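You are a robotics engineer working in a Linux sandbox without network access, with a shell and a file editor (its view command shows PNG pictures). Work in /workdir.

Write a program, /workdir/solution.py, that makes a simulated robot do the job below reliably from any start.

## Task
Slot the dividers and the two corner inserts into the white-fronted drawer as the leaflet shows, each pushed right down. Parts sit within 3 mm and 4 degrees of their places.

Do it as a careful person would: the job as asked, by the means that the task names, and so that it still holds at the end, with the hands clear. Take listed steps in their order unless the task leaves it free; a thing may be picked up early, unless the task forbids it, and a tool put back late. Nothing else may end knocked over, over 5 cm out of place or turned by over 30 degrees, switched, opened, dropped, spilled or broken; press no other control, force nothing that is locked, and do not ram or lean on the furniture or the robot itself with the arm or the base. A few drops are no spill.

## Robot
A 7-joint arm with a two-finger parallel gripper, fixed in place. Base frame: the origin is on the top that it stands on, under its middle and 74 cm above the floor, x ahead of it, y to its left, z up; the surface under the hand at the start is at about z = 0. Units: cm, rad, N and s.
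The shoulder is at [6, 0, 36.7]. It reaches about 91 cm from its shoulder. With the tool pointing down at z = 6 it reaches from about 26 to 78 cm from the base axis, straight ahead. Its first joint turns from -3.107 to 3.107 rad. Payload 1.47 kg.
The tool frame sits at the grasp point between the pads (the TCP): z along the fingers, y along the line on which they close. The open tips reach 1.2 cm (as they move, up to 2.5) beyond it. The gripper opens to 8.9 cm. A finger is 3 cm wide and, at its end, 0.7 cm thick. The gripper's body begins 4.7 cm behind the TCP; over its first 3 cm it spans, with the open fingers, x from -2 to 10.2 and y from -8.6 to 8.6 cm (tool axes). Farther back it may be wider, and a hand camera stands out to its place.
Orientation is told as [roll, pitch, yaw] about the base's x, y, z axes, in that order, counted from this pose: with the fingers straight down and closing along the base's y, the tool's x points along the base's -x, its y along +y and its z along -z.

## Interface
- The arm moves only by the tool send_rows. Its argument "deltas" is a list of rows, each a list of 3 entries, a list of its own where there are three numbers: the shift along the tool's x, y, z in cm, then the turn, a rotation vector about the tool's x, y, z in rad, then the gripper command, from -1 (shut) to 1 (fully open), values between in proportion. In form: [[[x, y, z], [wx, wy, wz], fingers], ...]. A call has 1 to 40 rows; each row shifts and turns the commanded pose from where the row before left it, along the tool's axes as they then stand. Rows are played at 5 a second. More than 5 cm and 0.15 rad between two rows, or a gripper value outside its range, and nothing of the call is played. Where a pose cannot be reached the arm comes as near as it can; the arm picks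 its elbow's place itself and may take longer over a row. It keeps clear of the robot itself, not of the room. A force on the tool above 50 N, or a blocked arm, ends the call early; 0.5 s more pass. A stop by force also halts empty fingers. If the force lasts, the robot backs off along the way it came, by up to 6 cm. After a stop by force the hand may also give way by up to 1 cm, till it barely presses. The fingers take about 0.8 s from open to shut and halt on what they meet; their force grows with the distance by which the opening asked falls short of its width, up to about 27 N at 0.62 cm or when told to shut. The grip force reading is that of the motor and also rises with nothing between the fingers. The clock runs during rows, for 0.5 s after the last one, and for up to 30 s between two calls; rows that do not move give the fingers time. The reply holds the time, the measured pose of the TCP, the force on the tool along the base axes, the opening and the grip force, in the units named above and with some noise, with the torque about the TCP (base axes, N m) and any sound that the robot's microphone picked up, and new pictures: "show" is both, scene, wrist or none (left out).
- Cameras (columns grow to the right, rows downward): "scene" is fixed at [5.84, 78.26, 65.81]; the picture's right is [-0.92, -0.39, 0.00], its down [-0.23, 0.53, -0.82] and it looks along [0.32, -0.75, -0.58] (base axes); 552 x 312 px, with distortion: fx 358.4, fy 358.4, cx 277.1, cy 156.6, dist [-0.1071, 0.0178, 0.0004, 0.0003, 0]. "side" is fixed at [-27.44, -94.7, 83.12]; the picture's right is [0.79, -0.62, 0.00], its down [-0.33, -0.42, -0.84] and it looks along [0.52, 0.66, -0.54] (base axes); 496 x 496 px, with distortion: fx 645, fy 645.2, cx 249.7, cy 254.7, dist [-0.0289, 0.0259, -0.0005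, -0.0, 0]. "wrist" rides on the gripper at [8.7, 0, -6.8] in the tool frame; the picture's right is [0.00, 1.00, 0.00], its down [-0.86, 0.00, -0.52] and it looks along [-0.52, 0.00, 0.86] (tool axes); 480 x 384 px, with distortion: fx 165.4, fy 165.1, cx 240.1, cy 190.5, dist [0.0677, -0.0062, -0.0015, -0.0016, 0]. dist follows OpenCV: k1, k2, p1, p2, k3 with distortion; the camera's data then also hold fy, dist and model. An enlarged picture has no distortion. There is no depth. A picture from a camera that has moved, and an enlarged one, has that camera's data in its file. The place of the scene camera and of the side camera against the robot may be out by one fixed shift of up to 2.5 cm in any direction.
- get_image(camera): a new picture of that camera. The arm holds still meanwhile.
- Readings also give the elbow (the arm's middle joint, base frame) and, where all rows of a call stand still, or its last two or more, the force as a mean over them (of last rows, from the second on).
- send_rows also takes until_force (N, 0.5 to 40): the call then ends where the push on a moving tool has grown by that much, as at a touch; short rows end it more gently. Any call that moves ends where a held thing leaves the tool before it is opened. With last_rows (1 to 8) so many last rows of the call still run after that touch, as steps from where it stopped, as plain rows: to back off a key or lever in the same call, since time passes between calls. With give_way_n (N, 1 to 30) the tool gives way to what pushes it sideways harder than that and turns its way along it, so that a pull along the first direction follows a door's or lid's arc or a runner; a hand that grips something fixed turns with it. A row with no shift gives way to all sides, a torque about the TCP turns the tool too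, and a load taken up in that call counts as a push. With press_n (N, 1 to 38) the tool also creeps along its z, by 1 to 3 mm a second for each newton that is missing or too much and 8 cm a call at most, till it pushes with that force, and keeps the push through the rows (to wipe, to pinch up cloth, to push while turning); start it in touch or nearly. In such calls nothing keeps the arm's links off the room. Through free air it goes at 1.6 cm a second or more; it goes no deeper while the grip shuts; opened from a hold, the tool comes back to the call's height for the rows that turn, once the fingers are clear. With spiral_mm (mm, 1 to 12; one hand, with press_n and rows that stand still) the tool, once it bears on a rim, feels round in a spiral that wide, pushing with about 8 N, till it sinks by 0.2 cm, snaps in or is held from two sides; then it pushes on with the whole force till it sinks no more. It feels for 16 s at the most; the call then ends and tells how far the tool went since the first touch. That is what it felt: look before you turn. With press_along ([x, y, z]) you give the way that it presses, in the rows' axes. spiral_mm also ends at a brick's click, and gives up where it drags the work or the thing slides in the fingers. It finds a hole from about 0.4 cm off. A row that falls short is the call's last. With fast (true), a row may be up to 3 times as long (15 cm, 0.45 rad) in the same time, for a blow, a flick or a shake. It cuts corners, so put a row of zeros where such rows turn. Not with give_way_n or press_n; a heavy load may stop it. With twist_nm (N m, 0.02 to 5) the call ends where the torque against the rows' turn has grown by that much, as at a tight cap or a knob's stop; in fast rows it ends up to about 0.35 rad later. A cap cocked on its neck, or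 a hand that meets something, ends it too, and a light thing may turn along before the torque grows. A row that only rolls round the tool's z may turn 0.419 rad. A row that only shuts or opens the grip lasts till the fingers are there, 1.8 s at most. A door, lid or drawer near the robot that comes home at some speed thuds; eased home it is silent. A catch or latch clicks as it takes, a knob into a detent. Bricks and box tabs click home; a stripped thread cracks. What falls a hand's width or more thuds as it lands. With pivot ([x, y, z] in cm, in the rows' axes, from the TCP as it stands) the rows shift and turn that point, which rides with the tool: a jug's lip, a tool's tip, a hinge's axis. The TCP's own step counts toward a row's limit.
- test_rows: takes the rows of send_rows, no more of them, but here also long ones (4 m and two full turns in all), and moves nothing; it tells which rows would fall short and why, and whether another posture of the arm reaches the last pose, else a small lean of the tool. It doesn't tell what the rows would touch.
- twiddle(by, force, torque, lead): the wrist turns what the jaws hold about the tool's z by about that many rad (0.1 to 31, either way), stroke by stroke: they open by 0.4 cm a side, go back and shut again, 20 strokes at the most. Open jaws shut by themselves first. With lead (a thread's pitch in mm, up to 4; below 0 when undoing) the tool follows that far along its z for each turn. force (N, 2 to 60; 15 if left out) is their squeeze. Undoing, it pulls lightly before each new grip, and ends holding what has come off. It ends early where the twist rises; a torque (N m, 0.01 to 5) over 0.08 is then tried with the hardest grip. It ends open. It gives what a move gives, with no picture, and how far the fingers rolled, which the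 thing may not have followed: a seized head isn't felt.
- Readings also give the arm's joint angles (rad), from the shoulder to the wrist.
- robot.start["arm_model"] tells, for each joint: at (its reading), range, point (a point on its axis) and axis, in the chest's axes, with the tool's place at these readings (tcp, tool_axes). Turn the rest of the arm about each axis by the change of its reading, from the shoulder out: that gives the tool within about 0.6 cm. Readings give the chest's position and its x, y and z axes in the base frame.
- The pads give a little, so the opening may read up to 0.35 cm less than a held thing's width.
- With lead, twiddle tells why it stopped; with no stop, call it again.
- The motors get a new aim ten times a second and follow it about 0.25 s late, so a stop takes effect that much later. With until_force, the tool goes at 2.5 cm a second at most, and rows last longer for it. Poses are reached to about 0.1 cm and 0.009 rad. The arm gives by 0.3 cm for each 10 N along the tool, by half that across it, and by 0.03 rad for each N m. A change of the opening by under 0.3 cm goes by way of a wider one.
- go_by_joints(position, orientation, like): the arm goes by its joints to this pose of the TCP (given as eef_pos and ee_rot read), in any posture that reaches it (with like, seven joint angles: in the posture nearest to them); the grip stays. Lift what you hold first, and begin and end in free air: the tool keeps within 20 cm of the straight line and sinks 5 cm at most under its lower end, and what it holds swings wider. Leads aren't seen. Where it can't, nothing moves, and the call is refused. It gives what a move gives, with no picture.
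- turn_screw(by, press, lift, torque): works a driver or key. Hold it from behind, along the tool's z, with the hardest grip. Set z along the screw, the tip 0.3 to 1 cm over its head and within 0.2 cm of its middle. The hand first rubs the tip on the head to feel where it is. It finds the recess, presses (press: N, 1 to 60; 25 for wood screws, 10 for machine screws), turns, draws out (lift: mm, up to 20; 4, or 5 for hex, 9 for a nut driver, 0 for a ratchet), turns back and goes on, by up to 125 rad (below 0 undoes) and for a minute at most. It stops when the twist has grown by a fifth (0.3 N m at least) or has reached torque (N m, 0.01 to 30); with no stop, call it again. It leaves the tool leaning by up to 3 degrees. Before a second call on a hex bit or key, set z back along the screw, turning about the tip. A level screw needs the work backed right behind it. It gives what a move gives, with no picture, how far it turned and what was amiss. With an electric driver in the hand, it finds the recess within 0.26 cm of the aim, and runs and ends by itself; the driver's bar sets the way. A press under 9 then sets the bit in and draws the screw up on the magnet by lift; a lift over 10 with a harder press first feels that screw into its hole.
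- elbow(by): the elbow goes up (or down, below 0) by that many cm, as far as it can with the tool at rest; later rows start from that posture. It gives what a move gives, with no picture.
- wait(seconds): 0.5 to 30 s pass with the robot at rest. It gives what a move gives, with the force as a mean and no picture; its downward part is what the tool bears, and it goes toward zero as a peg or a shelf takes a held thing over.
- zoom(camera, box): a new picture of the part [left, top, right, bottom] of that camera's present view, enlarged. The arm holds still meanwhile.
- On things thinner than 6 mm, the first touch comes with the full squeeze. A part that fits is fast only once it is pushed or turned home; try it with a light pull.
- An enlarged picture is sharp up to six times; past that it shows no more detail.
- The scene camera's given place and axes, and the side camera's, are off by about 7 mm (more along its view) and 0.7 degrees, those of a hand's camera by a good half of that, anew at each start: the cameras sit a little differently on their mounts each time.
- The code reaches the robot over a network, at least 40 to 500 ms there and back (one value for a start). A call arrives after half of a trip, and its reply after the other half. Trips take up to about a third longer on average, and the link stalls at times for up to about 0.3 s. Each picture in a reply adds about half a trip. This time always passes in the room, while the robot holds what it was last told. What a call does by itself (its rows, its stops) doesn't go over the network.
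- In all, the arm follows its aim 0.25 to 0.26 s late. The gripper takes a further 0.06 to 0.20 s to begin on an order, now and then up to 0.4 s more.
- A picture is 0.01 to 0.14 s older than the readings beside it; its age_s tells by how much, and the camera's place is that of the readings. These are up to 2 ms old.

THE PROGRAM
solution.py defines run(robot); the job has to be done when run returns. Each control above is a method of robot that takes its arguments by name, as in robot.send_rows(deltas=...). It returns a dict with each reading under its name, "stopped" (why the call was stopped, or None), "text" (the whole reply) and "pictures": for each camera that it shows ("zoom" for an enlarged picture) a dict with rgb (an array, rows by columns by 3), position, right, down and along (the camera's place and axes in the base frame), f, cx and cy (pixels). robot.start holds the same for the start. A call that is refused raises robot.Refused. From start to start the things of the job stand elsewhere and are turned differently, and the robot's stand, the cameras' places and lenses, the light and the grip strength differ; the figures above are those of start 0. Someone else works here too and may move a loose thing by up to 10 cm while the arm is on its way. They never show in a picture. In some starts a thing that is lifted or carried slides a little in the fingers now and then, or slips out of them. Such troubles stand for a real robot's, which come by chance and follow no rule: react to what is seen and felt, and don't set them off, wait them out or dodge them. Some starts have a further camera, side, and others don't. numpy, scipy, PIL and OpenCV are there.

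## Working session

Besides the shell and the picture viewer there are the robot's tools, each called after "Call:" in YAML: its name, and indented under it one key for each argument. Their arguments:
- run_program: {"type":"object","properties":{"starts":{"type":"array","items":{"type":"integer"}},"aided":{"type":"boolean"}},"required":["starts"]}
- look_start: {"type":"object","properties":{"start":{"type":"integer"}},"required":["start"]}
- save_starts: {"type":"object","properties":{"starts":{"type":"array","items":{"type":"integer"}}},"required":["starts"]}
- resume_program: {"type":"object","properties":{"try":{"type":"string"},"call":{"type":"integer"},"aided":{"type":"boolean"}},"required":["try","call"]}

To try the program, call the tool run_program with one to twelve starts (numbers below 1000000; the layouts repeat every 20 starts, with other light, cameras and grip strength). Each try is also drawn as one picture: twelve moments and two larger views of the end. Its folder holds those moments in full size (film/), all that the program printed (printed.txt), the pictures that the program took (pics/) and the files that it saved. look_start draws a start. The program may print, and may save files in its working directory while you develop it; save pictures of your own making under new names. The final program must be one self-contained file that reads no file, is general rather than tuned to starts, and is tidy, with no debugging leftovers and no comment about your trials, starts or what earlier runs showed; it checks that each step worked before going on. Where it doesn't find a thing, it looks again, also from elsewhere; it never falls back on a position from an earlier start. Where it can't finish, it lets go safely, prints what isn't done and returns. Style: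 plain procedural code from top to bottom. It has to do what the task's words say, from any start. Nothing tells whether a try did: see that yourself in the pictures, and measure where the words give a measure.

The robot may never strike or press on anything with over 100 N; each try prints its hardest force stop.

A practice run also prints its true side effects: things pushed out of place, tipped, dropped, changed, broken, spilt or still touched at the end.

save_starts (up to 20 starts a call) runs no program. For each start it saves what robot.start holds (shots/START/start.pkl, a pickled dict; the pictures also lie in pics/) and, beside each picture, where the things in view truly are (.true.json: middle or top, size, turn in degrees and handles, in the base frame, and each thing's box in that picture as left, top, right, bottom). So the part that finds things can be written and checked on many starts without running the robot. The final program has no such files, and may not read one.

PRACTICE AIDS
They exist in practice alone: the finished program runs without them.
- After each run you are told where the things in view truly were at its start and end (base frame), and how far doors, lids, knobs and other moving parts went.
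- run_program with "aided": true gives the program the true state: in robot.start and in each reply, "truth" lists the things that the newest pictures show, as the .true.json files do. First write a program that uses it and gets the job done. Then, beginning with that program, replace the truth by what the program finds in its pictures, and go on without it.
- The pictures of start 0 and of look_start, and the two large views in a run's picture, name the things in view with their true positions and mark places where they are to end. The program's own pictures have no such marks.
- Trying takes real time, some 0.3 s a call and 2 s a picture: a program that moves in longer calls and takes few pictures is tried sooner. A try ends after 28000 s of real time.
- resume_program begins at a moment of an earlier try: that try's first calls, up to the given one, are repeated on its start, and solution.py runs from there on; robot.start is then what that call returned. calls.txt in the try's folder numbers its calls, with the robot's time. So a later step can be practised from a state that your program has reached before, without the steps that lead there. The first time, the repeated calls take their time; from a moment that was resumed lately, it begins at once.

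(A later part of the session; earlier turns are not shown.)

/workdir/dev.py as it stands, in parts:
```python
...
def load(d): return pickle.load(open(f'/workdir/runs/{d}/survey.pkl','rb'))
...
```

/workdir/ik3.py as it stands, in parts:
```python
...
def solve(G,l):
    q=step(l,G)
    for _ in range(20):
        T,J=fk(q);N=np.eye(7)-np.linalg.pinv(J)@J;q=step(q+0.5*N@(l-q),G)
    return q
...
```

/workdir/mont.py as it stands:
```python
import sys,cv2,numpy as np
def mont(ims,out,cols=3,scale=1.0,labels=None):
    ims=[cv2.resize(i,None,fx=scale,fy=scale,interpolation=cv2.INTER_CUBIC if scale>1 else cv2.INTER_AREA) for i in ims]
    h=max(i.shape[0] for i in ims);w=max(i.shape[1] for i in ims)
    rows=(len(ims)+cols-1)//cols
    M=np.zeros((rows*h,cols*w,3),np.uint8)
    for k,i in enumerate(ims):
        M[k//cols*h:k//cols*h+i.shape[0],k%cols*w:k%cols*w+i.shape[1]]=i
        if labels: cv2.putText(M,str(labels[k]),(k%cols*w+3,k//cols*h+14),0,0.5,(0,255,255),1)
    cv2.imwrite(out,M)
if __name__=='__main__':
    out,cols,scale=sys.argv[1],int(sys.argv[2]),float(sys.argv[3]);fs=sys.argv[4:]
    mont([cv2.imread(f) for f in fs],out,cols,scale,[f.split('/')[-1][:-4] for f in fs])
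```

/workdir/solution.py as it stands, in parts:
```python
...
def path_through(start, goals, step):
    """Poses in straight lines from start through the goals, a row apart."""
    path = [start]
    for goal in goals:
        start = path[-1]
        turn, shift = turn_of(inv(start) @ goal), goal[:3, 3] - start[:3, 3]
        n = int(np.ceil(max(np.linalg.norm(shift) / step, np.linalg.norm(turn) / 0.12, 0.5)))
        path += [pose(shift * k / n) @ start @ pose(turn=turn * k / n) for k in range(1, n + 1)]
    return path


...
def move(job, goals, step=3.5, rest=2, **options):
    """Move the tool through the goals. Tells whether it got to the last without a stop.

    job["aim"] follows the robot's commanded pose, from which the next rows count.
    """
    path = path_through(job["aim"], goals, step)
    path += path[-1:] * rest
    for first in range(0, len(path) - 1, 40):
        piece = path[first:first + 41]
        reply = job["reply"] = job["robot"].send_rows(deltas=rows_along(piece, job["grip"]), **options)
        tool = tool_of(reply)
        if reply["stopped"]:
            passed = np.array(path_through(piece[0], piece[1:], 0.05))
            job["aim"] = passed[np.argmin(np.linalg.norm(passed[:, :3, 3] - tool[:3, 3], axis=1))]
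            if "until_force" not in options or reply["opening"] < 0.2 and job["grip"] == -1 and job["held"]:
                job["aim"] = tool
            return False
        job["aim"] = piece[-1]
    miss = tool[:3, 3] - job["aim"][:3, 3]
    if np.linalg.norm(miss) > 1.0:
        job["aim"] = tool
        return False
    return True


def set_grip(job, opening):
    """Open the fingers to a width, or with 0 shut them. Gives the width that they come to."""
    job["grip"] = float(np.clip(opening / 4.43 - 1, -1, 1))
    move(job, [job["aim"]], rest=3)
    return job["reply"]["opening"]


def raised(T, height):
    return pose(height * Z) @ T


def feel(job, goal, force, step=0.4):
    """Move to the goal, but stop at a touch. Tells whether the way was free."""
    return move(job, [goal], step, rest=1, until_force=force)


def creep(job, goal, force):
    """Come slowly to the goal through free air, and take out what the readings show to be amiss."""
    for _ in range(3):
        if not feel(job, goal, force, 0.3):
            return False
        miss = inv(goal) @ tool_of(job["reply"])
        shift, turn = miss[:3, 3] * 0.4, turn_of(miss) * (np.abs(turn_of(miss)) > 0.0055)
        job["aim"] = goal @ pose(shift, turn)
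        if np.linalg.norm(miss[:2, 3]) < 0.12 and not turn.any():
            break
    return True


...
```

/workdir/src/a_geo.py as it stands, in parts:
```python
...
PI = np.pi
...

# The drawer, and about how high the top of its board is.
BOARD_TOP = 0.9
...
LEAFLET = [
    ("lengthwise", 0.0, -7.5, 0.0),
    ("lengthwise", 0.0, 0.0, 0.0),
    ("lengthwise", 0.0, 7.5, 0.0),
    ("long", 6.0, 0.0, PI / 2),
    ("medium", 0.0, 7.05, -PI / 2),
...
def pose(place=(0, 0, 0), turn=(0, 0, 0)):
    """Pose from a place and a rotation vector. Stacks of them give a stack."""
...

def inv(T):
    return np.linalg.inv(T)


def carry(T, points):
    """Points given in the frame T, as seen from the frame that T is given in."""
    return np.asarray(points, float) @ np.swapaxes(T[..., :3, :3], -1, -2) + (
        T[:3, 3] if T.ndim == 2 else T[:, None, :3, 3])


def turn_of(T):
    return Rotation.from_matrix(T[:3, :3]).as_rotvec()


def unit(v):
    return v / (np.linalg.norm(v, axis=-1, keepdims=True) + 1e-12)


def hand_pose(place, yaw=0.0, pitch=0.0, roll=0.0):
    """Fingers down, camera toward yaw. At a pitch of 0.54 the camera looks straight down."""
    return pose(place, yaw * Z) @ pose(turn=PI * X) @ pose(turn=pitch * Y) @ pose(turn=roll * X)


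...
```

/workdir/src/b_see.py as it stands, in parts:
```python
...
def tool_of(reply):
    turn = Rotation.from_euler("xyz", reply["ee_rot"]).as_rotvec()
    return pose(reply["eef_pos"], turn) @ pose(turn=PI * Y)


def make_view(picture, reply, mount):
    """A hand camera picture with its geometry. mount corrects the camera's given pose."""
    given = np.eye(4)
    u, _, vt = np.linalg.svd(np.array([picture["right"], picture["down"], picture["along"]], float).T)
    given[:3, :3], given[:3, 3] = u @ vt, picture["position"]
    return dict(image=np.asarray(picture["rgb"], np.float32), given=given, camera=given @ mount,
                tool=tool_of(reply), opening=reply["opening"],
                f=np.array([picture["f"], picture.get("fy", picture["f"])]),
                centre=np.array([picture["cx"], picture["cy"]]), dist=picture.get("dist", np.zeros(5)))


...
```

```bash
cd /workdir; cat ik.py; echo -----; cat ik3.py; echo ----; cat t13.py; echo ----; cat t15.py; echo; ls runs; python3 -c "
import pickle
s=pickle.load(open('shots/0/start.pkl','rb'))
print(s.keys()); print(s['arm_model'])"
```

```text
from dev import *
M=pickle.load(open('shots/0/start.pkl','rb'))['arm_model'];RG=np.array(M['range'])
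def fk(q):
    T=np.eye(4);J=[]
    for i in range(7):
        a=unit(np.array(M['axis'][i]));p=np.array(M['point'][i])+[0,0,36.7]
        J.append((T[:3,:3]@a,carry(T,p)))
        T=T@pose(p,a*(q[i]-M['at'][i]))@pose(-p)
    E=np.eye(4);u,_,vt=np.linalg.svd(np.array(M['tool_axes']).T);E[:3,:3]=u@vt;E[:3,3]=np.array(M['tcp'])+[0,0,36.7];T=T@E
    return T,np.array([np.r_[np.cross(a,T[:3,3]-p)/100,a] for a,p in J]).T
def step(q,G,lam=1e-4):
    for _ in range(30):
        T,J=fk(q);e=np.r_[(G[:3,3]-T[:3,3])/100,turn_of(G@inv(T))]
        if np.abs(e).max()<1e-5:break
        d=J.T@np.linalg.solve(J@J.T+lam*np.eye(6),e);q=q+d/max(1,np.abs(d).max()/0.1)
    return q
def follow(q,goals):
    Q=[]
    for G in path_through(fk(q)[0],goals,1.0): q=step(q,G);Q.append(q)
    return np.array(Q)
def like(G):
    b=np.arctan2(G[1,3],G[0,3]-6);return np.array([b,0,0,2.6,0,.5,b-np.arctan2(G[1,0],G[0,0])])
def inplane(G):
    l=like(G);q=step(l,G)
    for _ in range(30):
        T,J=fk(q);N=np.eye(7)-np.linalg.pinv(J)@J;q=step(q+0.5*N@(l-q),G)
    return q
if __name__=='__main__':
    L=[r for r in pickle.load(open('runs/011_start10/log.pkl','rb')) if r['call']=='send_rows']
    for a,b in list(zip(L,L[1:]))[:40]:
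        q=follow(np.array(a['joint angles']),[fk(b['joint angles'])[0]])[-1]
        print(b['time'],np.array(b['joint angles']).round(2),(q-b['joint angles']).round(2))
-----
from ik import *
def solve(G,l):
    q=step(l,G)
    for _ in range(20):
        T,J=fk(q);N=np.eye(7)-np.linalg.pinv(J)@J;q=step(q+0.5*N@(l-q),G)
    return q
def lk(G,s): return like(G)+np.array([1.1*s,.6*abs(s),-1.2*s,0,1.4*s,.4*abs(s),-1.0*s])
HB=hand_boxes(8.9);HP=np.array([[a,b,c] for lo,hi in HB for a in(lo[0],hi[0]) for b in(lo[1],hi[1]) for c in(lo[2],hi[2])])
def exc(q0,q1):
    Ts=[fk(q0+(q1-q0)*s)[0] for s in np.linspace(0,1,15)];P=np.array([carry(T,HP) for T in Ts]).reshape(-1,3)
    return np.array([P[:,2].min(),(52.2+P[:,2]*12.8/26.5-P[:,0]).min(),max(np.linalg.norm(T[:3,3]-Ts[0][:3,3]) for T in Ts)]).round(1)
OFF=dict(lengthwise=0,long=2.3,medium=1.9,short=-.5,teal=0,white=0)
if __name__=='__main__':
  for yc in(2,-18):
    src=[(33.5,22.8,0),(33.5,28,0),(33.5,33.2,0),(33.5,-22.8,0),(26.7,-28,0),(26.7,-33.2,0),(44,-28,0),(44,-33.2,0),(42,-41,0),(42,40,0)]
    for (kind,x,y,yaw),(sx,sy,syaw) in zip(LEAFLET,src):
      out=[]
      for s in(-1,0,1):
        G=hand_pose([OFF[kind],0,2.05]);S=pose([sx,sy+yc,3.65],syaw*Z)@G;E=pose([34.3+x,y+yc,4.45],yaw*Z)@G
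        q0=solve(raised(S,10),lk(S,s))
        goals=[raised(S,9.2)]
        if yaw and kind not in('teal','white'): goals.append(pose([max(E[0,3],33),(E[1,3]+S[1,3])/2,15])@pose(turn=turn_of(E)))
        Q0=follow(q0,[S]);Q1=follow(Q0[-1],goals+[raised(E,8.4)]);Q2=follow(Q1[-1],[E]);Q=np.concatenate([Q0,Q1,Q2])
        m=np.minimum(Q-RG[:,0],RG[:,1]-Q).min(0);sp=lambda Q:np.abs(np.diff(Q,axis=0)).max()
        out.append(f'{s:2d} j{m.argmin()+1} {m.min():5.2f} v {sp(Q0):.2f} {sp(Q1):.2f} {sp(Q2):.2f}')
      print(yc,kind[:6].ljust(6),' | '.join(out))
  G=hand_pose([34,-5,22]);print(solve(G,lk(G,1)),exc(solve(G,lk(G,1)),solve(G,lk(G,-1))),exc(solve(G,lk(G,1)),solve(G,lk(G,0))))
  G=hand_pose([34,-30,18]);print(solve(G,lk(G,1)),exc(solve(G,lk(G,1)),solve(G,lk(G,-1))),exc(solve(G,lk(G,1)),solve(G,lk(G,0))))
----
from dev import *
data=pickle.load(open('d011.pkl','rb'))
for s in map(int,sys.argv[1:]):
    d=data[s];V=d['V'][:9];D=d['D'];rng=np.random.default_rng(0)
    for v in V: v['image']=v['image'].astype(np.float32)
    job=dict(drawer=D,rng=rng,maple=maple_colour(V[0],D))
    known=[(D,SHAPES['drawer'])]
    for kind,*_ in LEAFLET[int(os.environ.get("K",0)):]:
        t0=time.time();shape=SHAPES[kind]
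        T,sc=search_part(job,V,shape,known,True);t1=time.time()
        T2,sh=fit_pose(V,shape,T,[.5,.5,.02,0,0,.05],[(a,b['boxes']) for a,b in known],[4,3,2])
        known.append((T2,shape))
        P=min([p for k,p in d['P'] if k==kind],key=lambda p:np.linalg.norm(p[:3,3]-T[:3,3]))
        f=lambda T:np.r_[(T-P)[:3,3],(ypr(T)[0]-ypr(P)[0]+90)%360-90].round(2)
        print(s,kind,round(sc,2),f(T),f(T2),round(sh,2),round(t1-t0,1),round(time.time()-t1,1))
----
from dev import *
data=pickle.load(open('d011.pkl','rb'));ims=[]
cases=[(9,16,'medium',[30.6,-20.1,2.2]),(9,24,'short',[56.3,-22.7,.3]),(14,17,'long',[33.8,-26.6,3.4]),(18,17,'long',[33.7,-27.1,3.5]),(17,36,'white',[39.7,24.3,4.5])]
for s,i,kind,c in cases:
    d=data[s];V=d['V'][i:i+4];D=d['D']
    for v in V+d['V'][:1]: v['image']=v['image'].astype(np.float32)
    tp={}
    for v in V:
        for k,T,t in true_parts(dict(truth=v['truth']),D[1,3]):
            if t['tilt']<3: tp[tuple(t['centre'])]=(T,SHAPES[k])
    known=[(D,SHAPES['drawer'])]+list(tp.values())
    if i==24: known.append((prev,SHAPES['medium']))
    for seed in range(3):
        job=dict(drawer=D,rng=np.random.default_rng(seed),maple=maple_colour(d['V'][0],D));t0=time.time();shape=SHAPES[kind]
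        T,sc=search_part(job,V,shape,known,False)
        T2,sh=fit_pose(V,shape,T,[.5,.5,.5,.1,.05,.05],[(a,b['boxes']) for a,b in known],[4,3,2])
        print(s,kind,round(sc,2),(T[:3,3]-c).round(2),(T2[:3,3]-c).round(2),ypr(T2).round(1),round(sh,2),round(time.time()-t0,1))
    prev=T2
    for v in V[:3]:
        im=canvas(v,2);draw(im,v,shape,T2,[(a,b['boxes']) for a,b in known]);u=project(v,T2[:3,3])[0]*2;x0=int(np.clip(u[0]-200,0,560));y0=int(np.clip(u[1]-200,0,368));ims.append(im[y0:y0+400,x0:x0+400])
mont(ims,'v/a.png',5,1)

002_start0
003_start0
004_start0
005_start0
006_start1
006_start2
006_start3
006_start4
006_start5
006_start6
007_start0
007_start10
007_start11
007_start12
007_start13
007_start14
007_start15
007_start16
007_start17
007_start7
007_start8
007_start9
008_start1
009_start1
010_start1
011_start0
011_start10
011_start14
011_start15
011_start17
011_start18
011_start5
011_start9
012_start0
dict_keys(['stopped', 'text', 'time', 'eef_pos', 'ee_rot', 'force', 'wrist_torque', 'opening', 'finger_force', 'joint angles', 'elbow', 'chest position', 'chest axes', 'pictures', 'arm_model'])
{'at': [1.29329, -0.51644, -0.75677, 2.22721, -0.35762, 1.32156, -2.44468], 'range': [[-3.05433, 3.05433], [-2.02458, 2.05949], [-3.05433, 3.05433], [-0.05236, 3.15905], [-3.05433, 3.05433], [-1.65806, 3.10669], [-3.05433, 3.05433]], 'point': [[6.0, 0.0, 0.0], [6.0, 0.0, 0.0], [2.04, -13.91, 25.48], [6.41, -11.71, 27.37], [34.97, 8.68, 25.97], [34.97, 8.68, 25.97], [40.8, 13.57, 16.28]], 'axis': [[0.0, 0.0, 1.0], [-0.9617, 0.274, 0.0], [-0.1353, -0.4749, 0.8696], [-0.5357, 0.7734, 0.339], [0.7429, 0.6225, -0.2462], [-0.6423, 0.7664, -0.0003], [0.0005, 0.0001, -1.0]], 'slides': [False, False, False, False, False, False, False], 'tcp': [40.8, 13.57, 1.3], 'tool_axes': [[-1.0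, -0.0006, -0.0005], [-0.0006, 1.0, 0.0001], [0.0005, 0.0001, -1.0]]}
```

View /workdir/start0/pics/000_scene.png

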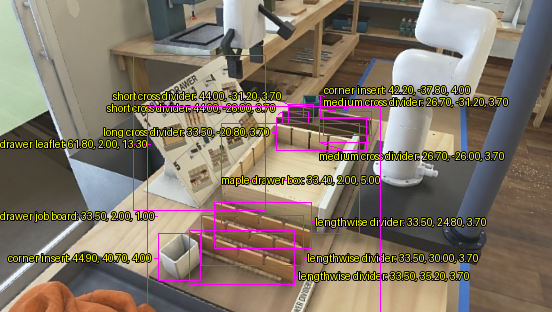

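View /workdir/start0/pics/000_side.png

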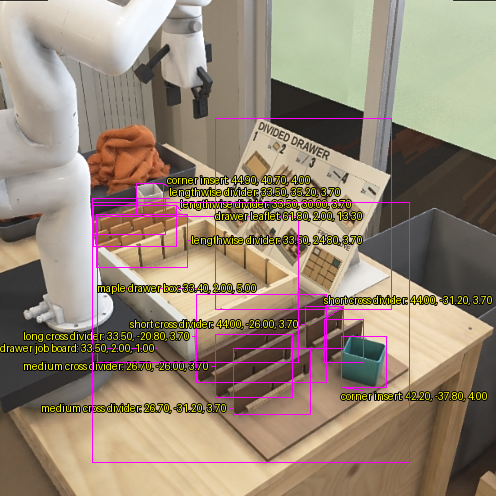

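```bash
cd /workdir; python3 - <<'E'
import pickle,glob,collections,re
C=collections.Counter();K=collections.Counter()
for f in glob.glob('runs/011_*/log.pkl'):
    for r in pickle.load(open(f,'rb')):
        if r['call'] in('send_rows','go_by_joints'):
            C[re.sub(r'[\d.]+','#',str(r['stopped']))[:230]]+=1
            for k in r: 
                K[k[:70]]+=1
                if k.startswith('out of') and K[k[:70]]<3: print(k,r[k],r['stopped'])
for k,v in C.items():print(v,k)
print(K)
E
grep -h -A1 "LOST" runs/011_*/log.txt | cut -c1-200; grep -h "entry" runs/011_*/log.txt | grep False | cut -c1-150 | head -20
```

```text
out of reach, approached as far as the arm can row 13 (row 13: joint 3, 4 at its end (1 is at the shoulder); short by 0.1 cm and 0.122 rad) None
out of reach, approached as far as the arm can row 3 (row 3: the arm would meet the robot's body; short by 0.9 cm and 0.0 rad) None
987 None
127 stopped in row #: the force on the tool changed by as much as was asked; the commanded pose now lies on the row's line, as far along as the tool got
1 stopped in row #: the force on the tool passed its limit at # N (the readings are from after the stop); the commanded pose is now the measured one
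2 stopped in row #: the held thing left the tool; the commanded pose is now the measured one
Counter({'stopped': 1117, 'time': 1117, 'eef_pos': 1117, 'ee_rot': 1117, 'force': 1117, 'wrist_torque': 1117, 'opening': 1117, 'finger_force': 1117, 'joint angles': 1117, 'elbow': 1117, 'chest position': 1117, 'chest axes': 1117, 'truth': 1117, 'call': 1117, 'args': 1117, "joints allow a turn about the tool's z of": 1109, 'mean force': 392, 'out of reach, approached as far as the arm can': 143, 'stops so far': 129, 'stopped in row 6': 28, 'stopped in row 14': 19, 'stopped in row 5': 16, 'stopped in row 7': 10, 'stopped in row 8': 9, 'stopped in row 9': 8, 'stopped in row 3': 7, 'stopped in row 15': 6, 'stopped in row 11': 6, 'stopped in row 12': 5, 'stopped in row 10': 4, 'stopped in row 4': 3, 'stopped in row 16': 3, 'stopped in row 2': 2, 'stopped in row 17': 2, 'stopped in row 13': 2})
LOST 0.58 0.58
   lies [([33.8, -26.6, 3.4], 2.0, 29)]
--
LOST 0.6 0.0
   lies [([34.1, -20.5, 4.5], 0.0, 0), ([34.2, -13.0, 4.5], 0.0, 0), ([33.5, 20.3, 3.7], 0.0, 0)]
--
LOST 5.33 0.0
   lies [([39.7, 24.3, 4.5], -6.0, 13)]
--
LOST 0.6 0.6
   lies [([33.7, -27.1, 3.5], 2.0, 43)]
--
LOST 0.63 0.63
   lies [([30.6, -20.1, 2.2], -14.0, 90), ([26.7, -31.2, 3.7], 0.0, 0)]
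--
LOST 0.6 0.6
   lies [([56.3, -22.7, 0.3], 169.0, 90), ([44.0, -31.2, 3.7], 0.0, 0)]
  entry False [ 0.08  0.02 -6.55] [-1. -1.  1.] [-0.03  0.    1.22]
  entry False [-0.1  -0.01 -6.64] [-1. -1.  1.] [-0.11  0.    0.66]
  entry False [ 0.09 -0.05 -6.56] [-1. -1. -3.] [ 0.2  -0.03  0.79]
  entry False [-0.07 -0.02 -6.63] [-5. -2. -2.] [ 0.01 -0.09  0.66]
  entry False [ 0.01 -0.11 -6.67] [-5. -2. -1.] [-0.   -0.14  0.66]
  entry False [-0.04 -0.11 -6.51] [-5. -2. -1.] [-0.01 -0.04  1.06]
  entry False [-0.08  0.03 -6.57] [-1.  3.  3.] [-0.01 -0.01  0.89]
  entry False [-0.01 -0.02 -6.54] [-3.  4.  4.] [-0.05  0.01  0.87]
  entry False [ 0.   -0.02 -6.6 ] [-5. -2. -3.] [ 0.05 -0.06  0.14]
  entry False [-0.02 -0.04 -6.55] [-3. -2. -3.] [ 0.06 -0.01  0.21]
  entry False [ 0.03 -0.04 -6.61] [-5. -2. -3.] [-0.1  -0.02  0.02]
  entry False [-0.05 -0.06 -6.57] [-3. -2. -3.] [ 0.02 -0.03  0.15]
  entry False [-0.01  0.08 -6.6 ] [-5. -2. -3.] [0.08 0.11 0.27]
  entry False [-0.07  0.07 -6.56] [ 0. -2.  2.] [-0.08  0.02  0.18]
  entry False [-0.02 -0.03 -6.52] [ 0. -2.  2.] [-0.06 -0.12  0.15]
  entry False [ 0.04 -0.02 -6.77] [ 0. -2.  2.] [-0.03  0.03  0.92]
  entry False [ 0.06 -0.06 -6.62] [-1. -1. -1.] [0.1  0.05 0.74]
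  entry False [ 0.06 -0.06 -6.53] [-6.  1.  1.] [ 0.12 -0.06  1.19]
  entry False [ 0.03  0.08 -6.58] [ 0. -3.  2.] [-0.1   0.03  1.22]
  entry False [ 0.11  0.01 -6.63] [4. 2. 0.] [0.02 0.05 0.96]
```

```bash
cd /workdir; cut -c1-210 runs/011_start0/log.txt | head -70
```

```text
drawer [34.32  1.99  0.92] [ 0.    0.   -0.01] 0.94 [-0.54  0.04 -0.37] [ 0.09  0.1  -0.25]
0 lengthwise 50.6 hover [ 0.03 -0.02 -0.02] [ 0.    0.   -0.05] 0.84 ([33.5, 24.8, 3.7], 0.0, 0)
BLOCKED
1 lengthwise 59.0 hover [ 0.04 -0.   -0.  ] [ 0.    0.   -0.03] 0.81 ([33.5, 30.0, 3.7], 0.0, 0)
BLOCKED
2 lengthwise 66.7 hover [ 0.05  0.01 -0.02] [ 0.    0.   -0.03] 0.79 ([33.5, 35.2, 3.7], 0.0, 0)
BLOCKED
3 long 76.0 hover [ 0.02 -0.02 -0.01] [0.   0.   0.13] 0.89 ([33.5, -20.8, 3.7], 0.0, 0)
BLOCKED
4 medium 83.9 hover [ 0.02 -0.01 -0.  ] [0.   0.   0.09] 0.81 ([26.7, -26.0, 3.7], 0.0, 0)
BLOCKED
5 medium 92.3 hover [ 0.   -0.01 -0.  ] [0.   0.   0.08] 0.81 ([26.7, -31.2, 3.7], 0.0, 0)
BLOCKED
6 short 99.9 hover [-0.    0.03 -0.  ] [0.   0.   0.07] 0.62 ([44.0, -26.0, 3.7], 0.0, 0)
BLOCKED
7 short 107.7 hover [-0.01  0.03 -0.01] [0.   0.   0.28] 0.78 ([44.0, -31.2, 3.7], 0.0, 0)
BLOCKED
8 teal 115.6 hover [-0.16 -1.06 -0.74] [ 0.    0.   -0.04] 0.54 ([42.2, -37.8, 4.0], 118.0, 0)
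BLOCKED
9 white 127.5 hover [0. 0. 0.] [0. 0. 0.] 0.0 ([44.9, 40.7, 4.0], -102.0, 0)
BLOCKED
```

```bash
cd /workdir; for s in 5 9 10 14 15 17 18; do echo "== $s"; grep -E "hover|entry|down|pushed|above" runs/011_start$s/log.txt | awk '/hover/{h=$1" "$2} /above/{a=$0} /entry False/{if(h!=p){print h; print substr(a,1,160)}; p=h; print substr($0,1,90)} /pushed/{if(h==p)print substr($0,1,100)}' ; done | head -90
```

```text
== 5
2 lengthwise
  above: drawer moved [0.01 0.  ] 0.02 0.88 in hand err (array([-0.08,  0.04,  0.07]), 0)
  entry False [ 0.06 -0.06 -6.53] [-6.  1.  1.] [ 0.12 -0.06  1.19]
  pushed -0.02 ([34.5, -10.5, 4.5], 0.0, 0) [ 34.32 -10.48   4.48]
3 long
  above: drawer moved [0.   0.04] 0.01 0.75 in hand err (array([-0.06,  0.04,  0.09]), 0)
  entry False [ 0.03  0.08 -6.58] [ 0. -3.  2.] [-0.1   0.03  1.22]
  pushed -0.02 ([40.3, -18.1, 4.5], 90.0, 0) [ 40.32 -17.94   4.48]
6 short
  above: drawer moved [0.02 0.1 ] 0.09 0.77 in hand err (array([-0.  , -0.04,  0.12]), 0)
  entry False [ 0.11  0.01 -6.63] [4. 2. 0.] [0.02 0.05 0.96]
  pushed -0.01 ([28.4, -7.2, 4.5], -89.0, 0) [28.38 -7.14  4.48]
== 9
3 long
  above: drawer moved [0.01 0.02] 0.07 0.87 in hand err (array([-0.08,  0.05,  0.04]), 0)
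  entry False [ 0.08  0.05 -6.55] [ 5.  0. -4.] [0.13 0.04 0.75]
  pushed -0.01 ([40.3, 1.9, 4.5], 90.0, 0) [40.37  2.02  4.45]
7 short
  above: drawer moved [ 0.08 -0.03] 0.06 0.78 in hand err (array([-0.08, -0.  , -0.01]), 1)
  entry False [ 0.04 -0.   -6.69] [-5.  0. -3.] [ 0.03 -0.08  0.91]
  pushed -0.01 ([34.4, -8.8, 4.5], 90.0, 0) [34.42 -8.8   4.45]
== 10
1 lengthwise
  above: drawer moved [-0.   -0.02] 0.01 0.85 in hand err (array([-0.02,  0.01,  0.1 ]), 0)
  entry False [ 0.08  0.02 -6.55] [-1. -1.  1.] [-0.03  0.    1.22]
  pushed -0.01 ([34.2, -18.0, 4.5], 0.0, 0) [ 34.28 -18.04   4.46]
2 lengthwise
  above: drawer moved [ 0.01 -0.  ] -0.01 0.79 in hand err (array([ 0.04, -0.04,  0.09]), 0)
  entry False [-0.1  -0.01 -6.64] [-1. -1.  1.] [-0.11  0.    0.66]
  pushed -0.02 ([34.2, -10.5, 4.5], 0.0, 0) [ 34.29 -10.54   4.46]
== 14
== 15
1 lengthwise
  above: drawer moved [-0.02 -0.02] -0.03 0.93 in hand err (array([-0.04,  0.04,  0.06]), 0)
  entry False [ 0.09 -0.05 -6.56] [-1. -1. -3.] [ 0.2  -0.03  0.79]
  pushed 0.06 ([34.4, -8.0, 4.5], 0.0, 0) [34.31 -8.07  4.41]
9 white
  above: drawer moved [-0.12 -0.03] -0.14 0.81 in hand err (array([ 0.35,  0.03, -0.03]), 1)
  entry False [-0.07 -0.02 -6.63] [-5. -2. -2.] [ 0.01 -0.09  0.66]
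  entry False [ 0.01 -0.11 -6.67] [-5. -2. -1.] [-0.   -0.14  0.66]
  entry False [-0.04 -0.11 -6.51] [-5. -2. -1.] [-0.01 -0.04  1.06]
  pushed 0.06 ([43.5, 3.3, 4.8], -90.0, 0) [43.43  3.3   4.76]
== 17
1 lengthwise
  above: drawer moved [0.   0.02] -0.01 0.83 in hand err (array([-0.06,  0.01,  0.15]), 0)
  entry False [-0.08  0.03 -6.57] [-1.  3.  3.] [-0.01 -0.01  0.89]
  pushed -0.04 ([34.2, -13.0, 4.5], 0.0, 0) [ 34.33 -13.04   4.5 ]
6 short
  above: drawer moved [-0.01  0.02] 0.06 0.67 in hand err (array([-0.1 , -0.02,  0.07]), 1)
  entry False [-0.01 -0.02 -6.54] [-3.  4.  4.] [-0.05  0.01  0.87]
  pushed -0.03 ([28.4, -2.2, 4.5], -90.0, 0) [28.38 -2.23  4.5 ]
7 short
  above: drawer moved [ 0.03 -0.  ] -0.04 0.59 in hand err (array([-0.25, -0.02,  0.08]), 0)
  entry False [ 0.   -0.02 -6.6 ] [-5. -2. -3.] [ 0.05 -0.06  0.14]
  entry False [-0.02 -0.04 -6.55] [-3. -2. -3.] [ 0.06 -0.01  0.21]
  entry False [ 0.03 -0.04 -6.61] [-5. -2. -3.] [-0.1  -0.02  0.02]
  entry False [-0.05 -0.06 -6.57] [-3. -2. -3.] [ 0.02 -0.03  0.15]
  entry False [-0.01  0.08 -6.6 ] [-5. -2. -3.] [0.08 0.11 0.27]
  pushed -0.05 ([34.4, -23.8, 4.5], 90.0, 0) [ 34.4  -23.82   4.5 ]
8 teal
  above: drawer moved [-0.01  0.01] -0.05 0.65 in hand err (array([ 0.43, -0.04, -0.63]), 0)
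  entry False [-0.07  0.07 -6.56] [ 0. -2.  2.] [-0.08  0.02  0.18]
  entry False [-0.02 -0.03 -6.52] [ 0. -2.  2.] [-0.06 -0.12  0.15]
  entry False [ 0.04 -0.02 -6.77] [ 0. -2.  2.] [-0.03  0.03  0.92]
  pushed 5.71 ([43.2, -22.7, 11.4], 86.0, 3) [ 43.54 -24.42   4.85]
== 18
2 lengthwise
  above: drawer moved [-0.03  0.  ] -0.0 0.85 in hand err (array([-0.05,  0.03,  0.05]), 0)
  entry False [ 0.06 -0.06 -6.62] [-1. -1. -1.] [0.1  0.05 0.74]
  pushed -0.03 ([34.3, -0.5, 4.5], 0.0, 0) [34.3  -0.49  4.47]
```

```bash
cd /workdir; python3 - <<'E'
import re
p='src/a_geo.py';s=open(p).read()
s=s.replace('''def inv(T):
    return np.linalg.inv(T)
''','''def frame(place, axes):
    """Pose from a place and three axes that may be rounded."""
    u, _, vt = np.linalg.svd(np.array(axes, float).T)
    T = pose(place)
    T[:3, :3] = u @ vt
    return T


def inv(T):
    return np.linalg.inv(T)
''')
s=s.replace('''def hand_pose(place''','''def raised(T, height):
    return pose(height * Z) @ T


def turned(T, turn):
    """The pose T turned where it is, by a rotation vector in the base frame."""
    return pose(T[:3, 3], turn) @ pose(-T[:3, 3]) @ T


def tilt_of(T):
    """The angle between a frame's z and the vertical."""
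    return np.arccos(np.clip(T[..., 2, 2], -1, 1))


def yaw_of(T):
    return np.arctan2(T[1, 0], T[0, 0])


def hand_pose(place''')
open(p,'w').write(s)
p='src/b_see.py';s=open(p).read()
s=s.replace('''    given = np.eye(4)
    u, _, vt = np.linalg.svd(np.array([picture["right"], picture["down"], picture["along"]], float).T)
    given[:3, :3], given[:3, 3] = u @ vt, picture["position"]
''','''    given = frame(picture["position"], [picture["right"], picture["down"], picture["along"]])
''')
open(p,'w').write(s)
E
cat > src/d_arm.py <<'E'


# ---------------------------------------------------------------- the arm's posture

def arm_model(start):
    """The arm's geometry, with joint ranges that keep it off its stops, off itself and high over the table."""
    model = start["arm_model"]
    low, high = np.array(model["range"]).T + [[0.3], [-0.3]]
    low[1], high[1], high[3] = -1.2, 1.2, 2.85
    return dict(axis=unit(np.array(model["axis"])), point=np.array(model["point"]), at=np.array(model["at"]),
                tool=frame(model["tcp"], model["tool_axes"]), low=low, high=high,
                chest=frame(start["chest position"], start["chest axes"]))


def arm_state(arm, angles):
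    """The tool's poses and Jacobians (in m and rad) for a stack of joint angles."""
    T, joints = np.tile(arm["chest"], (len(angles), 1, 1)), []
    for axis, point, turns in zip(arm["axis"], arm["point"], (angles - arm["at"]).T):
        joints.append((T[:, :3, :3] @ axis, carry(T, [point])[:, 0]))
        T = T @ pose(point, np.outer(turns, axis)) @ pose(-point)
    T = T @ arm["tool"]
    return T, np.stack([np.hstack([np.cross(axis, T[:, :3, 3] - point) / 100, axis]) for axis, point in joints], -1)


def track(arm, angles, goal):
    """The joint angles that the arm comes to on its way to a near goal, and by how much they miss it."""
    for _ in range(3):
        T, J = arm_state(arm, angles)
        turn = Rotation.from_matrix(goal[:3, :3] @ np.swapaxes(T[:, :3, :3], 1, 2)).as_rotvec()
        miss = np.hstack([(goal[:3, 3] - T[:, :3, 3]) / 100, turn])
        across = np.swapaxes(J, 1, 2)
        step = (across @ np.linalg.solve(J @ across + 1e-4 * np.eye(6), miss[..., None]))[..., 0]
        angles = angles + step / np.maximum(np.abs(step).max(1, keepdims=True) / 0.3, 1)
    return angles, np.linalg.norm(miss, axis=1)


def strain(arm, angles):
    return np.maximum(np.maximum(arm["low"] - angles, angles - arm["high"]), 0).max(-1)


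def postures(arm, angles):
    """Two runs of postures that leave the tool where it is, one each way from these joint angles."""
    T, J = arm_state(arm, angles[None])
    way = np.linalg.svd(J)[2][:, -1] * [[1], [-1]]
    runs = [np.array([angles, angles])]
    for _ in range(48):
        runs.append(track(arm, runs[-1] + 0.15 * way, T[0])[0])
        way = unit(runs[-1] - runs[-2])
    return np.array(runs)


def effort(arm, angles, path):
    """How hard a path is from each of the postures: joints that race, come near their stops or fall short."""
    worst = np.zeros((3, len(angles)))
    for goal in path[1:]:
        before = angles
        angles, miss = track(arm, angles, goal)
        worst = np.maximum(worst, [np.abs(angles - before).max(1), 2 * strain(arm, angles), 30 * miss])
    return worst.sum(0)


def prepare(job, plans):
    """Of several plans (lists of goals), choose the easiest and swing the elbow to suit it. Gives its number."""
    arm, aim = job["arm"], job["aim"]
    angles = np.array(job["reply"]["joint angles"])
    paths = [path_through(aim, goals, 2.0) for goals in plans]
    if effort(arm, angles[None], paths[0])[0] < 0.17:
        return 0
    runs = postures(arm, angles)
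    barred = np.maximum.accumulate(strain(arm, runs)) > max(strain(arm, angles), 0.15)
    costs = np.array([effort(arm, runs.reshape(-1, 7), path).reshape(-1, 2) + 0.0005 * len(path) for path in paths])
    costs += 100 * barred + 0.003 * np.arange(len(runs))[:, None]
    plan, steps, side = np.unravel_index(costs.argmin(), costs.shape)
    for k in range(steps, 1, -4)[::-1]:
        go_by_joints(job, aim, runs[k, side])
    return plan


# ---------------------------------------------------------------- moving

def go_by_joints(job, goal, like):
    orientation = Rotation.from_matrix((goal @ pose(turn=PI * Y))[:3, :3]).as_euler("xyz")
    job["reply"] = job["robot"].go_by_joints(position=goal[:3, 3].tolist(), orientation=orientation.tolist(),
                                             like=np.asarray(like, float).tolist())
    job["aim"] = tool_of(job["reply"]) if job["reply"]["stopped"] else goal


def between(start, goal, share):
    return pose(share * (goal - start)[:3, 3]) @ start @ pose(turn=share * turn_of(inv(start) @ goal))


def path_through(start, goals, step):
    """Poses in straight lines from start through the goals, a row apart."""
    path = [start]
    for goal in goals:
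        start = path[-1]
        gap = inv(start) @ goal
        n = int(np.ceil(max(np.linalg.norm(gap[:3, 3]) / step, np.linalg.norm(turn_of(gap)) / 0.12, 0.5)))
        path += [between(start, goal, k / n) for k in range(1, n + 1)]
    return path


def ways(start, goal):
    """Lists of goals that lead from start to the goal. Where the hand has far to turn, it may turn either way."""
    if abs(turn_of(goal @ inv(start))[2]) < 1.7:
        return [[goal]]
    middle = between(start, goal, 0.5)
    return [[middle, goal], [turned(middle, PI * Z), goal]]


def move(job, goals, step=3.5, rest=2, **options):
    """Move the tool through the goals. Tells whether it got to the last without a stop.

    job["aim"] follows the robot's commanded pose, from which the next rows count.
    """
    path = path_through(job["aim"], goals, step)
    path += path[-1:] * rest
    for first in range(0, len(path) - 1, 40):
        piece = path[first:first + 41]
        steps = [inv(a) @ b for a, b in zip(piece, piece[1:])]
        rows = [[step[:3, 3].tolist(), turn_of(step).tolist(), job["grip"]] for step in steps]
        reply = job["reply"] = job["robot"].send_rows(deltas=rows, **options)
        tool = tool_of(reply)
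        if "row's line" in (reply["stopped"] or ""):
            passed = np.array(path_through(piece[0], piece[1:], 0.05))
            job["aim"] = passed[np.argmin(np.linalg.norm(passed[:, :3, 3] - tool[:3, 3], axis=1))]
            return False
        if reply["stopped"] or any(key.startswith("out of reach") for key in reply):
            job["aim"] = tool
            return False
        job["aim"] = piece[-1]
    return True


def set_grip(job, opening):
    """Open the fingers to a width, or with 0 shut them. Gives the width that they come to."""
    job["grip"] = grip_for(opening)
    move(job, [job["aim"]], rest=3)
    return job["reply"]["opening"]


def grip_for(opening):
    return float(np.clip(opening / 4.43 - 1, -1, 1))


def feel(job, goal, force, step=0.4):
    """Move to the goal, but stop at a touch. Tells whether the way was free."""
    return move(job, [goal], step, rest=1, until_force=force)


def creep(job, goal, force):
    """Come slowly to the goal through free air, and take out what the readings show to be amiss."""
    for _ in range(3):
        if not feel(job, goal, force, 0.3):
            return False
        miss = inv(goal) @ tool_of(job["reply"])
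        shift, turn = miss[:3, 3] * 0.4, turn_of(miss) * (np.abs(turn_of(miss)) > 0.0055)
        job["aim"] = goal @ pose(shift, turn)
        if np.linalg.norm(miss[:2, 3]) < 0.12 and not turn.any():
            break
    return True


def height_over(job, T):
    """How far the tool is above the pose T."""
    return job["reply"]["eef_pos"][2] - T[2, 3]


def aloft(T):
    return raised(T, max(ALOFT - T[2, 3], 0))


def travel(job, goal, opening, plans=((),)):
    """Take the empty hand to the goal, in a posture that suits one of the plans for later. Gives that plan's number."""
    if job["aim"][2, 3] < ALOFT - 0.1:
        move(job, [aloft(job["aim"])], rest=0)
    job["grip"] = grip_for(opening)
    options = [(way + [goal], n) for way in ways(job["aim"], aloft(goal)) for n in range(len(plans))]
    for _ in range(2):
        way, n = options[prepare(job, [way + list(plans[n]) for way, n in options])]
        if move(job, way, rest=3):
            break
    return n


def picture(job):
    return make_view(job["robot"].get_image(camera="wrist")["pictures"]["wrist"], job["reply"], job["mount"])


def look(job, goal):
    travel(job, goal, OPEN)
    return picture(job)
E
python3 - <<'E'
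p='/workdir/src/a_geo.py';s=open(p).read()
s=s.replace('''# The drawer, and about''','''# The widest opening of the fingers, and a height at which the empty hand clears everything on the board.
OPEN, ALOFT = 8.9, 16.0

# The drawer, and about''')
open(p,'w').write(s)
E
cat > t18.py <<'E'
from dev import *
st=pickle.load(open('shots/0/start.pkl','rb'));arm=arm_model(st)
class R:
    def go_by_joints(s,position,orientation,like):
        q0=s.q;s.q=np.array(like);r=dict(eef_pos=position,ee_rot=orientation,stopped=None);T=tool_of(r)
        for _ in range(6): s.q=track(arm,s.q[None],T)[0][0]
        if q0 is not None:
            P=arm_state(arm,np.linspace(q0,s.q,9))[0][:,:3,3];s.exc=max(s.exc,np.linalg.norm(P-P[0],axis=1).max());s.hops+=1
        r['joint angles']=s.q;return r
    def send_rows(s,deltas,**k):
        T=job['aim']
        for d in deltas:
            G=T@pose(d[0],d[1])
            for g in path_through(T,[G],1)[1:]:
                q=track(arm,s.q[None],g)[0][0];s.v=max(s.v,np.abs(q-s.q).max());s.q=q;s.st=max(s.st,strain(arm,q))
            T=G
        return {'joint angles':s.q,'stopped':None,'eef_pos':T[:3,3],'ee_rot':[0,0,0]}
    def rep(s,*a): print(*a,'hops',s.hops,'exc %.1f v %.2f strain %.2f'%(s.exc,s.v,s.st),s.q.round(1),'%.1fs'%(time.time()-s.t));s.reset()
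    def reset(s): s.hops=s.exc=s.v=s.st=0;s.t=time.time()
OFF=dict(lengthwise=0,long=2.3,medium=1.9,short=-.5,teal=0,white=0)
for yc in(2,-18):
    r=R();r.q=None;r.reset();job=dict(robot=r,arm=arm,grip=1)
    go_by_joints(job,hand_pose([36,0,32],0,0.3),[0,-0.6,0,2.8,0,0.9,0]);D=pose([34.3,yc,.9])
    for x,y,z,yaw,pitch,roll in [(-2,-40,19,0,.3,0),(2,-26,18,0,.7,0),(-2,-10,17,0,.25,-.4),(0,0,18,-PI/2,.6,0),(0,0,18,PI/2,.2,0),(-2,10,17,0,.25,.4),(2,26,18,0,.7,0),(-2,40,19,0,.3,0)]:
        travel(job,D@hand_pose([x,y,z],yaw,pitch,roll),8.9);r.rep('view',y)
    src=[(33.5,22.8,0),(33.5,28,0),(33.5,33.2,0),(33.5,-22.8,0),(26.7,-28,0),(26.7,-33.2,0),(44,-28,0),(44,-33.2,0),(42,-41,-1.3),(42,40,1.3)]
    for (kind,x,y,yaw),(sx,sy,syaw) in zip(LEAFLET,src):
        G=hand_pose([OFF[kind],0,2.05]);S=pose([sx,sy+yc,3.65],syaw*Z)@G;E=pose([34.3+x,y+yc,4.45],yaw*Z)@G
        travel(job,hand_pose([sx-4,sy+yc+9,17],0,.4),8.9)
        plans=[[S,raised(S,9.2)]+w+[E] for w in ways(raised(S,9.2),raised(E,8.4))]
        n=travel(job,raised(S,10.3),1.8,plans);move(job,plans[n]);r.rep(kind,n)
E
python3 t18.py
```

```text
view -40 hops 2 exc 0.4 v 0.02 strain 0.00 [ 0.6 -1.2 -1.6  2.3 -1.2  1.  -0.3] 1.2s
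view -26 hops 0 exc 0.0 v 0.05 strain 0.10 [ 0.4 -1.3 -1.7  2.7 -1.6  0.6  0. ] 0.6s
view -10 hops 11 exc 0.6 v 0.06 strain 0.02 [-0.4 -0.   0.7  2.8  2.2 -0.5 -1.9] 1.3s
view 0 hops 3 exc 0.0 v 0.13 strain 0.00 [ 1.   0.4 -0.5  2.3  2.7 -0.9 -0.7] 0.9s
view 0 hops 5 exc 0.5 v 0.08 strain 0.36 [-1.1  0.2  1.1  2.4  3.1 -0.7  1.5] 1.9s
view 10 hops 2 exc 0.8 v 0.08 strain 0.44 [-1.7  0.4  1.8  2.6  3.2 -0.3  3.2] 1.0s
view 26 hops 0 exc 0.0 v 0.45 strain 2.06 [-4.   0.8  4.8  2.3  3.8 -0.3  3.6] 0.6s
view 40 hops 3 exc 0.6 v 0.06 strain 1.91 [-4.3  1.4  4.6  1.7  4.5 -1.3  3.4] 0.8s
lengthwise 0 hops 0 exc 0.0 v 0.05 strain 2.68 [-5.4  1.1  5.   2.5  4.7 -1.   1.5] 2.7s
lengthwise 0 hops 0 exc 0.0 v 0.04 strain 2.67 [-5.1  1.2  5.   2.6  4.7 -1.1  1.8] 3.0s
lengthwise 0 hops 2 exc 0.3 v 0.04 strain 2.38 [-4.8  1.5  4.9  2.5  4.8 -1.4  2.1] 3.1s
long 0 hops 9 exc 0.4 v 0.20 strain 2.11 [-0.6  0.8  1.   2.3  2.  -0.7  2.8] 2.7s
medium 0 hops 0 exc 0.0 v 0.12 strain 2.94 [-0.1  0.5  0.5  2.4  2.5 -0.4  5.7] 2.6s
medium 0 hops 12 exc 0.7 v 0.13 strain 2.92 [ 2.4 -0.4 -2.3  2.7  2.1 -0.3  2.7] 3.2s
short 0 hops 0 exc 0.0 v 0.10 strain 3.01 [ 3.5 -0.4 -2.8  2.5  2.7 -0.3  5.8] 2.5s
short 0 hops 7 exc 0.4 v 0.08 strain 2.99 [ 4.8  1.6 -4.9  2.5  1.4 -1.5  2.6] 3.2s
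teal 0 hops 2 exc 0.5 v 0.14 strain 2.31 [ 5.1  1.7 -4.8  2.1  1.4 -1.5  2.5] 3.9s
white 1 hops 0 exc 0.0 v 0.15 strain 4.27 [ 5.7  1.7 -4.8  2.1  1.4 -1.5 -0.1] 3.8s
view -40 hops 1 exc 0.4 v 0.04 strain 0.00 [ 1.1 -1.  -2.   1.6 -0.7  1.  -0.8] 1.4s
view -26 hops 0 exc 0.0 v 0.06 strain 0.00 [ 0.7 -1.1 -1.9  2.2 -0.7  0.4 -0.8] 0.2s
view -10 hops 1 exc 0.3 v 0.06 strain 0.02 [ 0.4 -0.5 -1.4  2.7 -1.6  0.5  0.5] 0.7s
view 0 hops 1 exc 0.1 v 0.17 strain 0.00 [ 0.8 -0.5 -1.1  2.8 -1.4  1.1  2.3] 0.8s
view 0 hops 0 exc 0.0 v 0.18 strain 0.09 [ 0.8 -1.1 -1.4  2.5 -1.   1.2 -1.5] 1.4s
view 10 hops 0 exc 0.0 v 0.10 strain 0.05 [ 0.5 -0.9 -1.4  2.9 -0.7  0.8 -0.2] 0.7s
view 26 hops 6 exc 0.3 v 0.07 strain 0.27 [-0.5 -0.8  1.5  3.   2.2  0.2 -1.1] 1.1s
view 40 hops 1 exc 0.3 v 0.07 strain 0.02 [-0.2  0.3  1.3  2.4  2.3 -0.7 -1.4] 0.6s
lengthwise 0 hops 7 exc 0.5 v 0.09 strain 0.05 [ 1.5 -1.3 -1.9  2.1  1.7 -1.1 -2.7] 2.9s
lengthwise 0 hops 1 exc 0.5 v 0.14 strain 0.09 [ 1.6 -1.2 -1.9  2.3  1.7 -1.1 -2.4] 3.2s
lengthwise 0 hops 7 exc 0.6 v 0.07 strain 0.00 [-1.4  1.2  1.3  2.5  1.6 -1.1 -2.1] 3.5s
long 0 hops 0 exc 0.0 v 0.10 strain 1.23 [-1.4  1.5  1.4  2.2  1.6 -1.3 -4. ] 3.1s
medium 0 hops 2 exc 0.2 v 0.09 strain 1.23 [-1.5  1.3  1.3  2.5  1.6 -1.2 -0.6] 3.3s
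medium 0 hops 0 exc 0.0 v 0.16 strain 1.45 [-1.9  1.6  1.4  2.4  1.5 -1.5 -4.2] 3.1s
short 0 hops 2 exc 0.9 v 0.30 strain 2.10 [ 0.6  1.7  1.7 -1.8  1.7 -1.4 -2.8] 3.5s
short 0 hops 4 exc 0.6 v 0.34 strain 2.10 [-1.7  1.6  1.5  2.   1.5 -1.5 -4.4] 3.5s
teal 1 hops 0 exc 0.0 v 0.39 strain 1.66 [-0.3  1.7  1.6 -0.7  1.6 -1.5  0.6] 3.8s
white 1 hops 4 exc 0.4 v 0.13 strain 1.81 [-0.6  2.3 -0.7 -1.2  3.7 -1.9 -1.4] 4.7s
```

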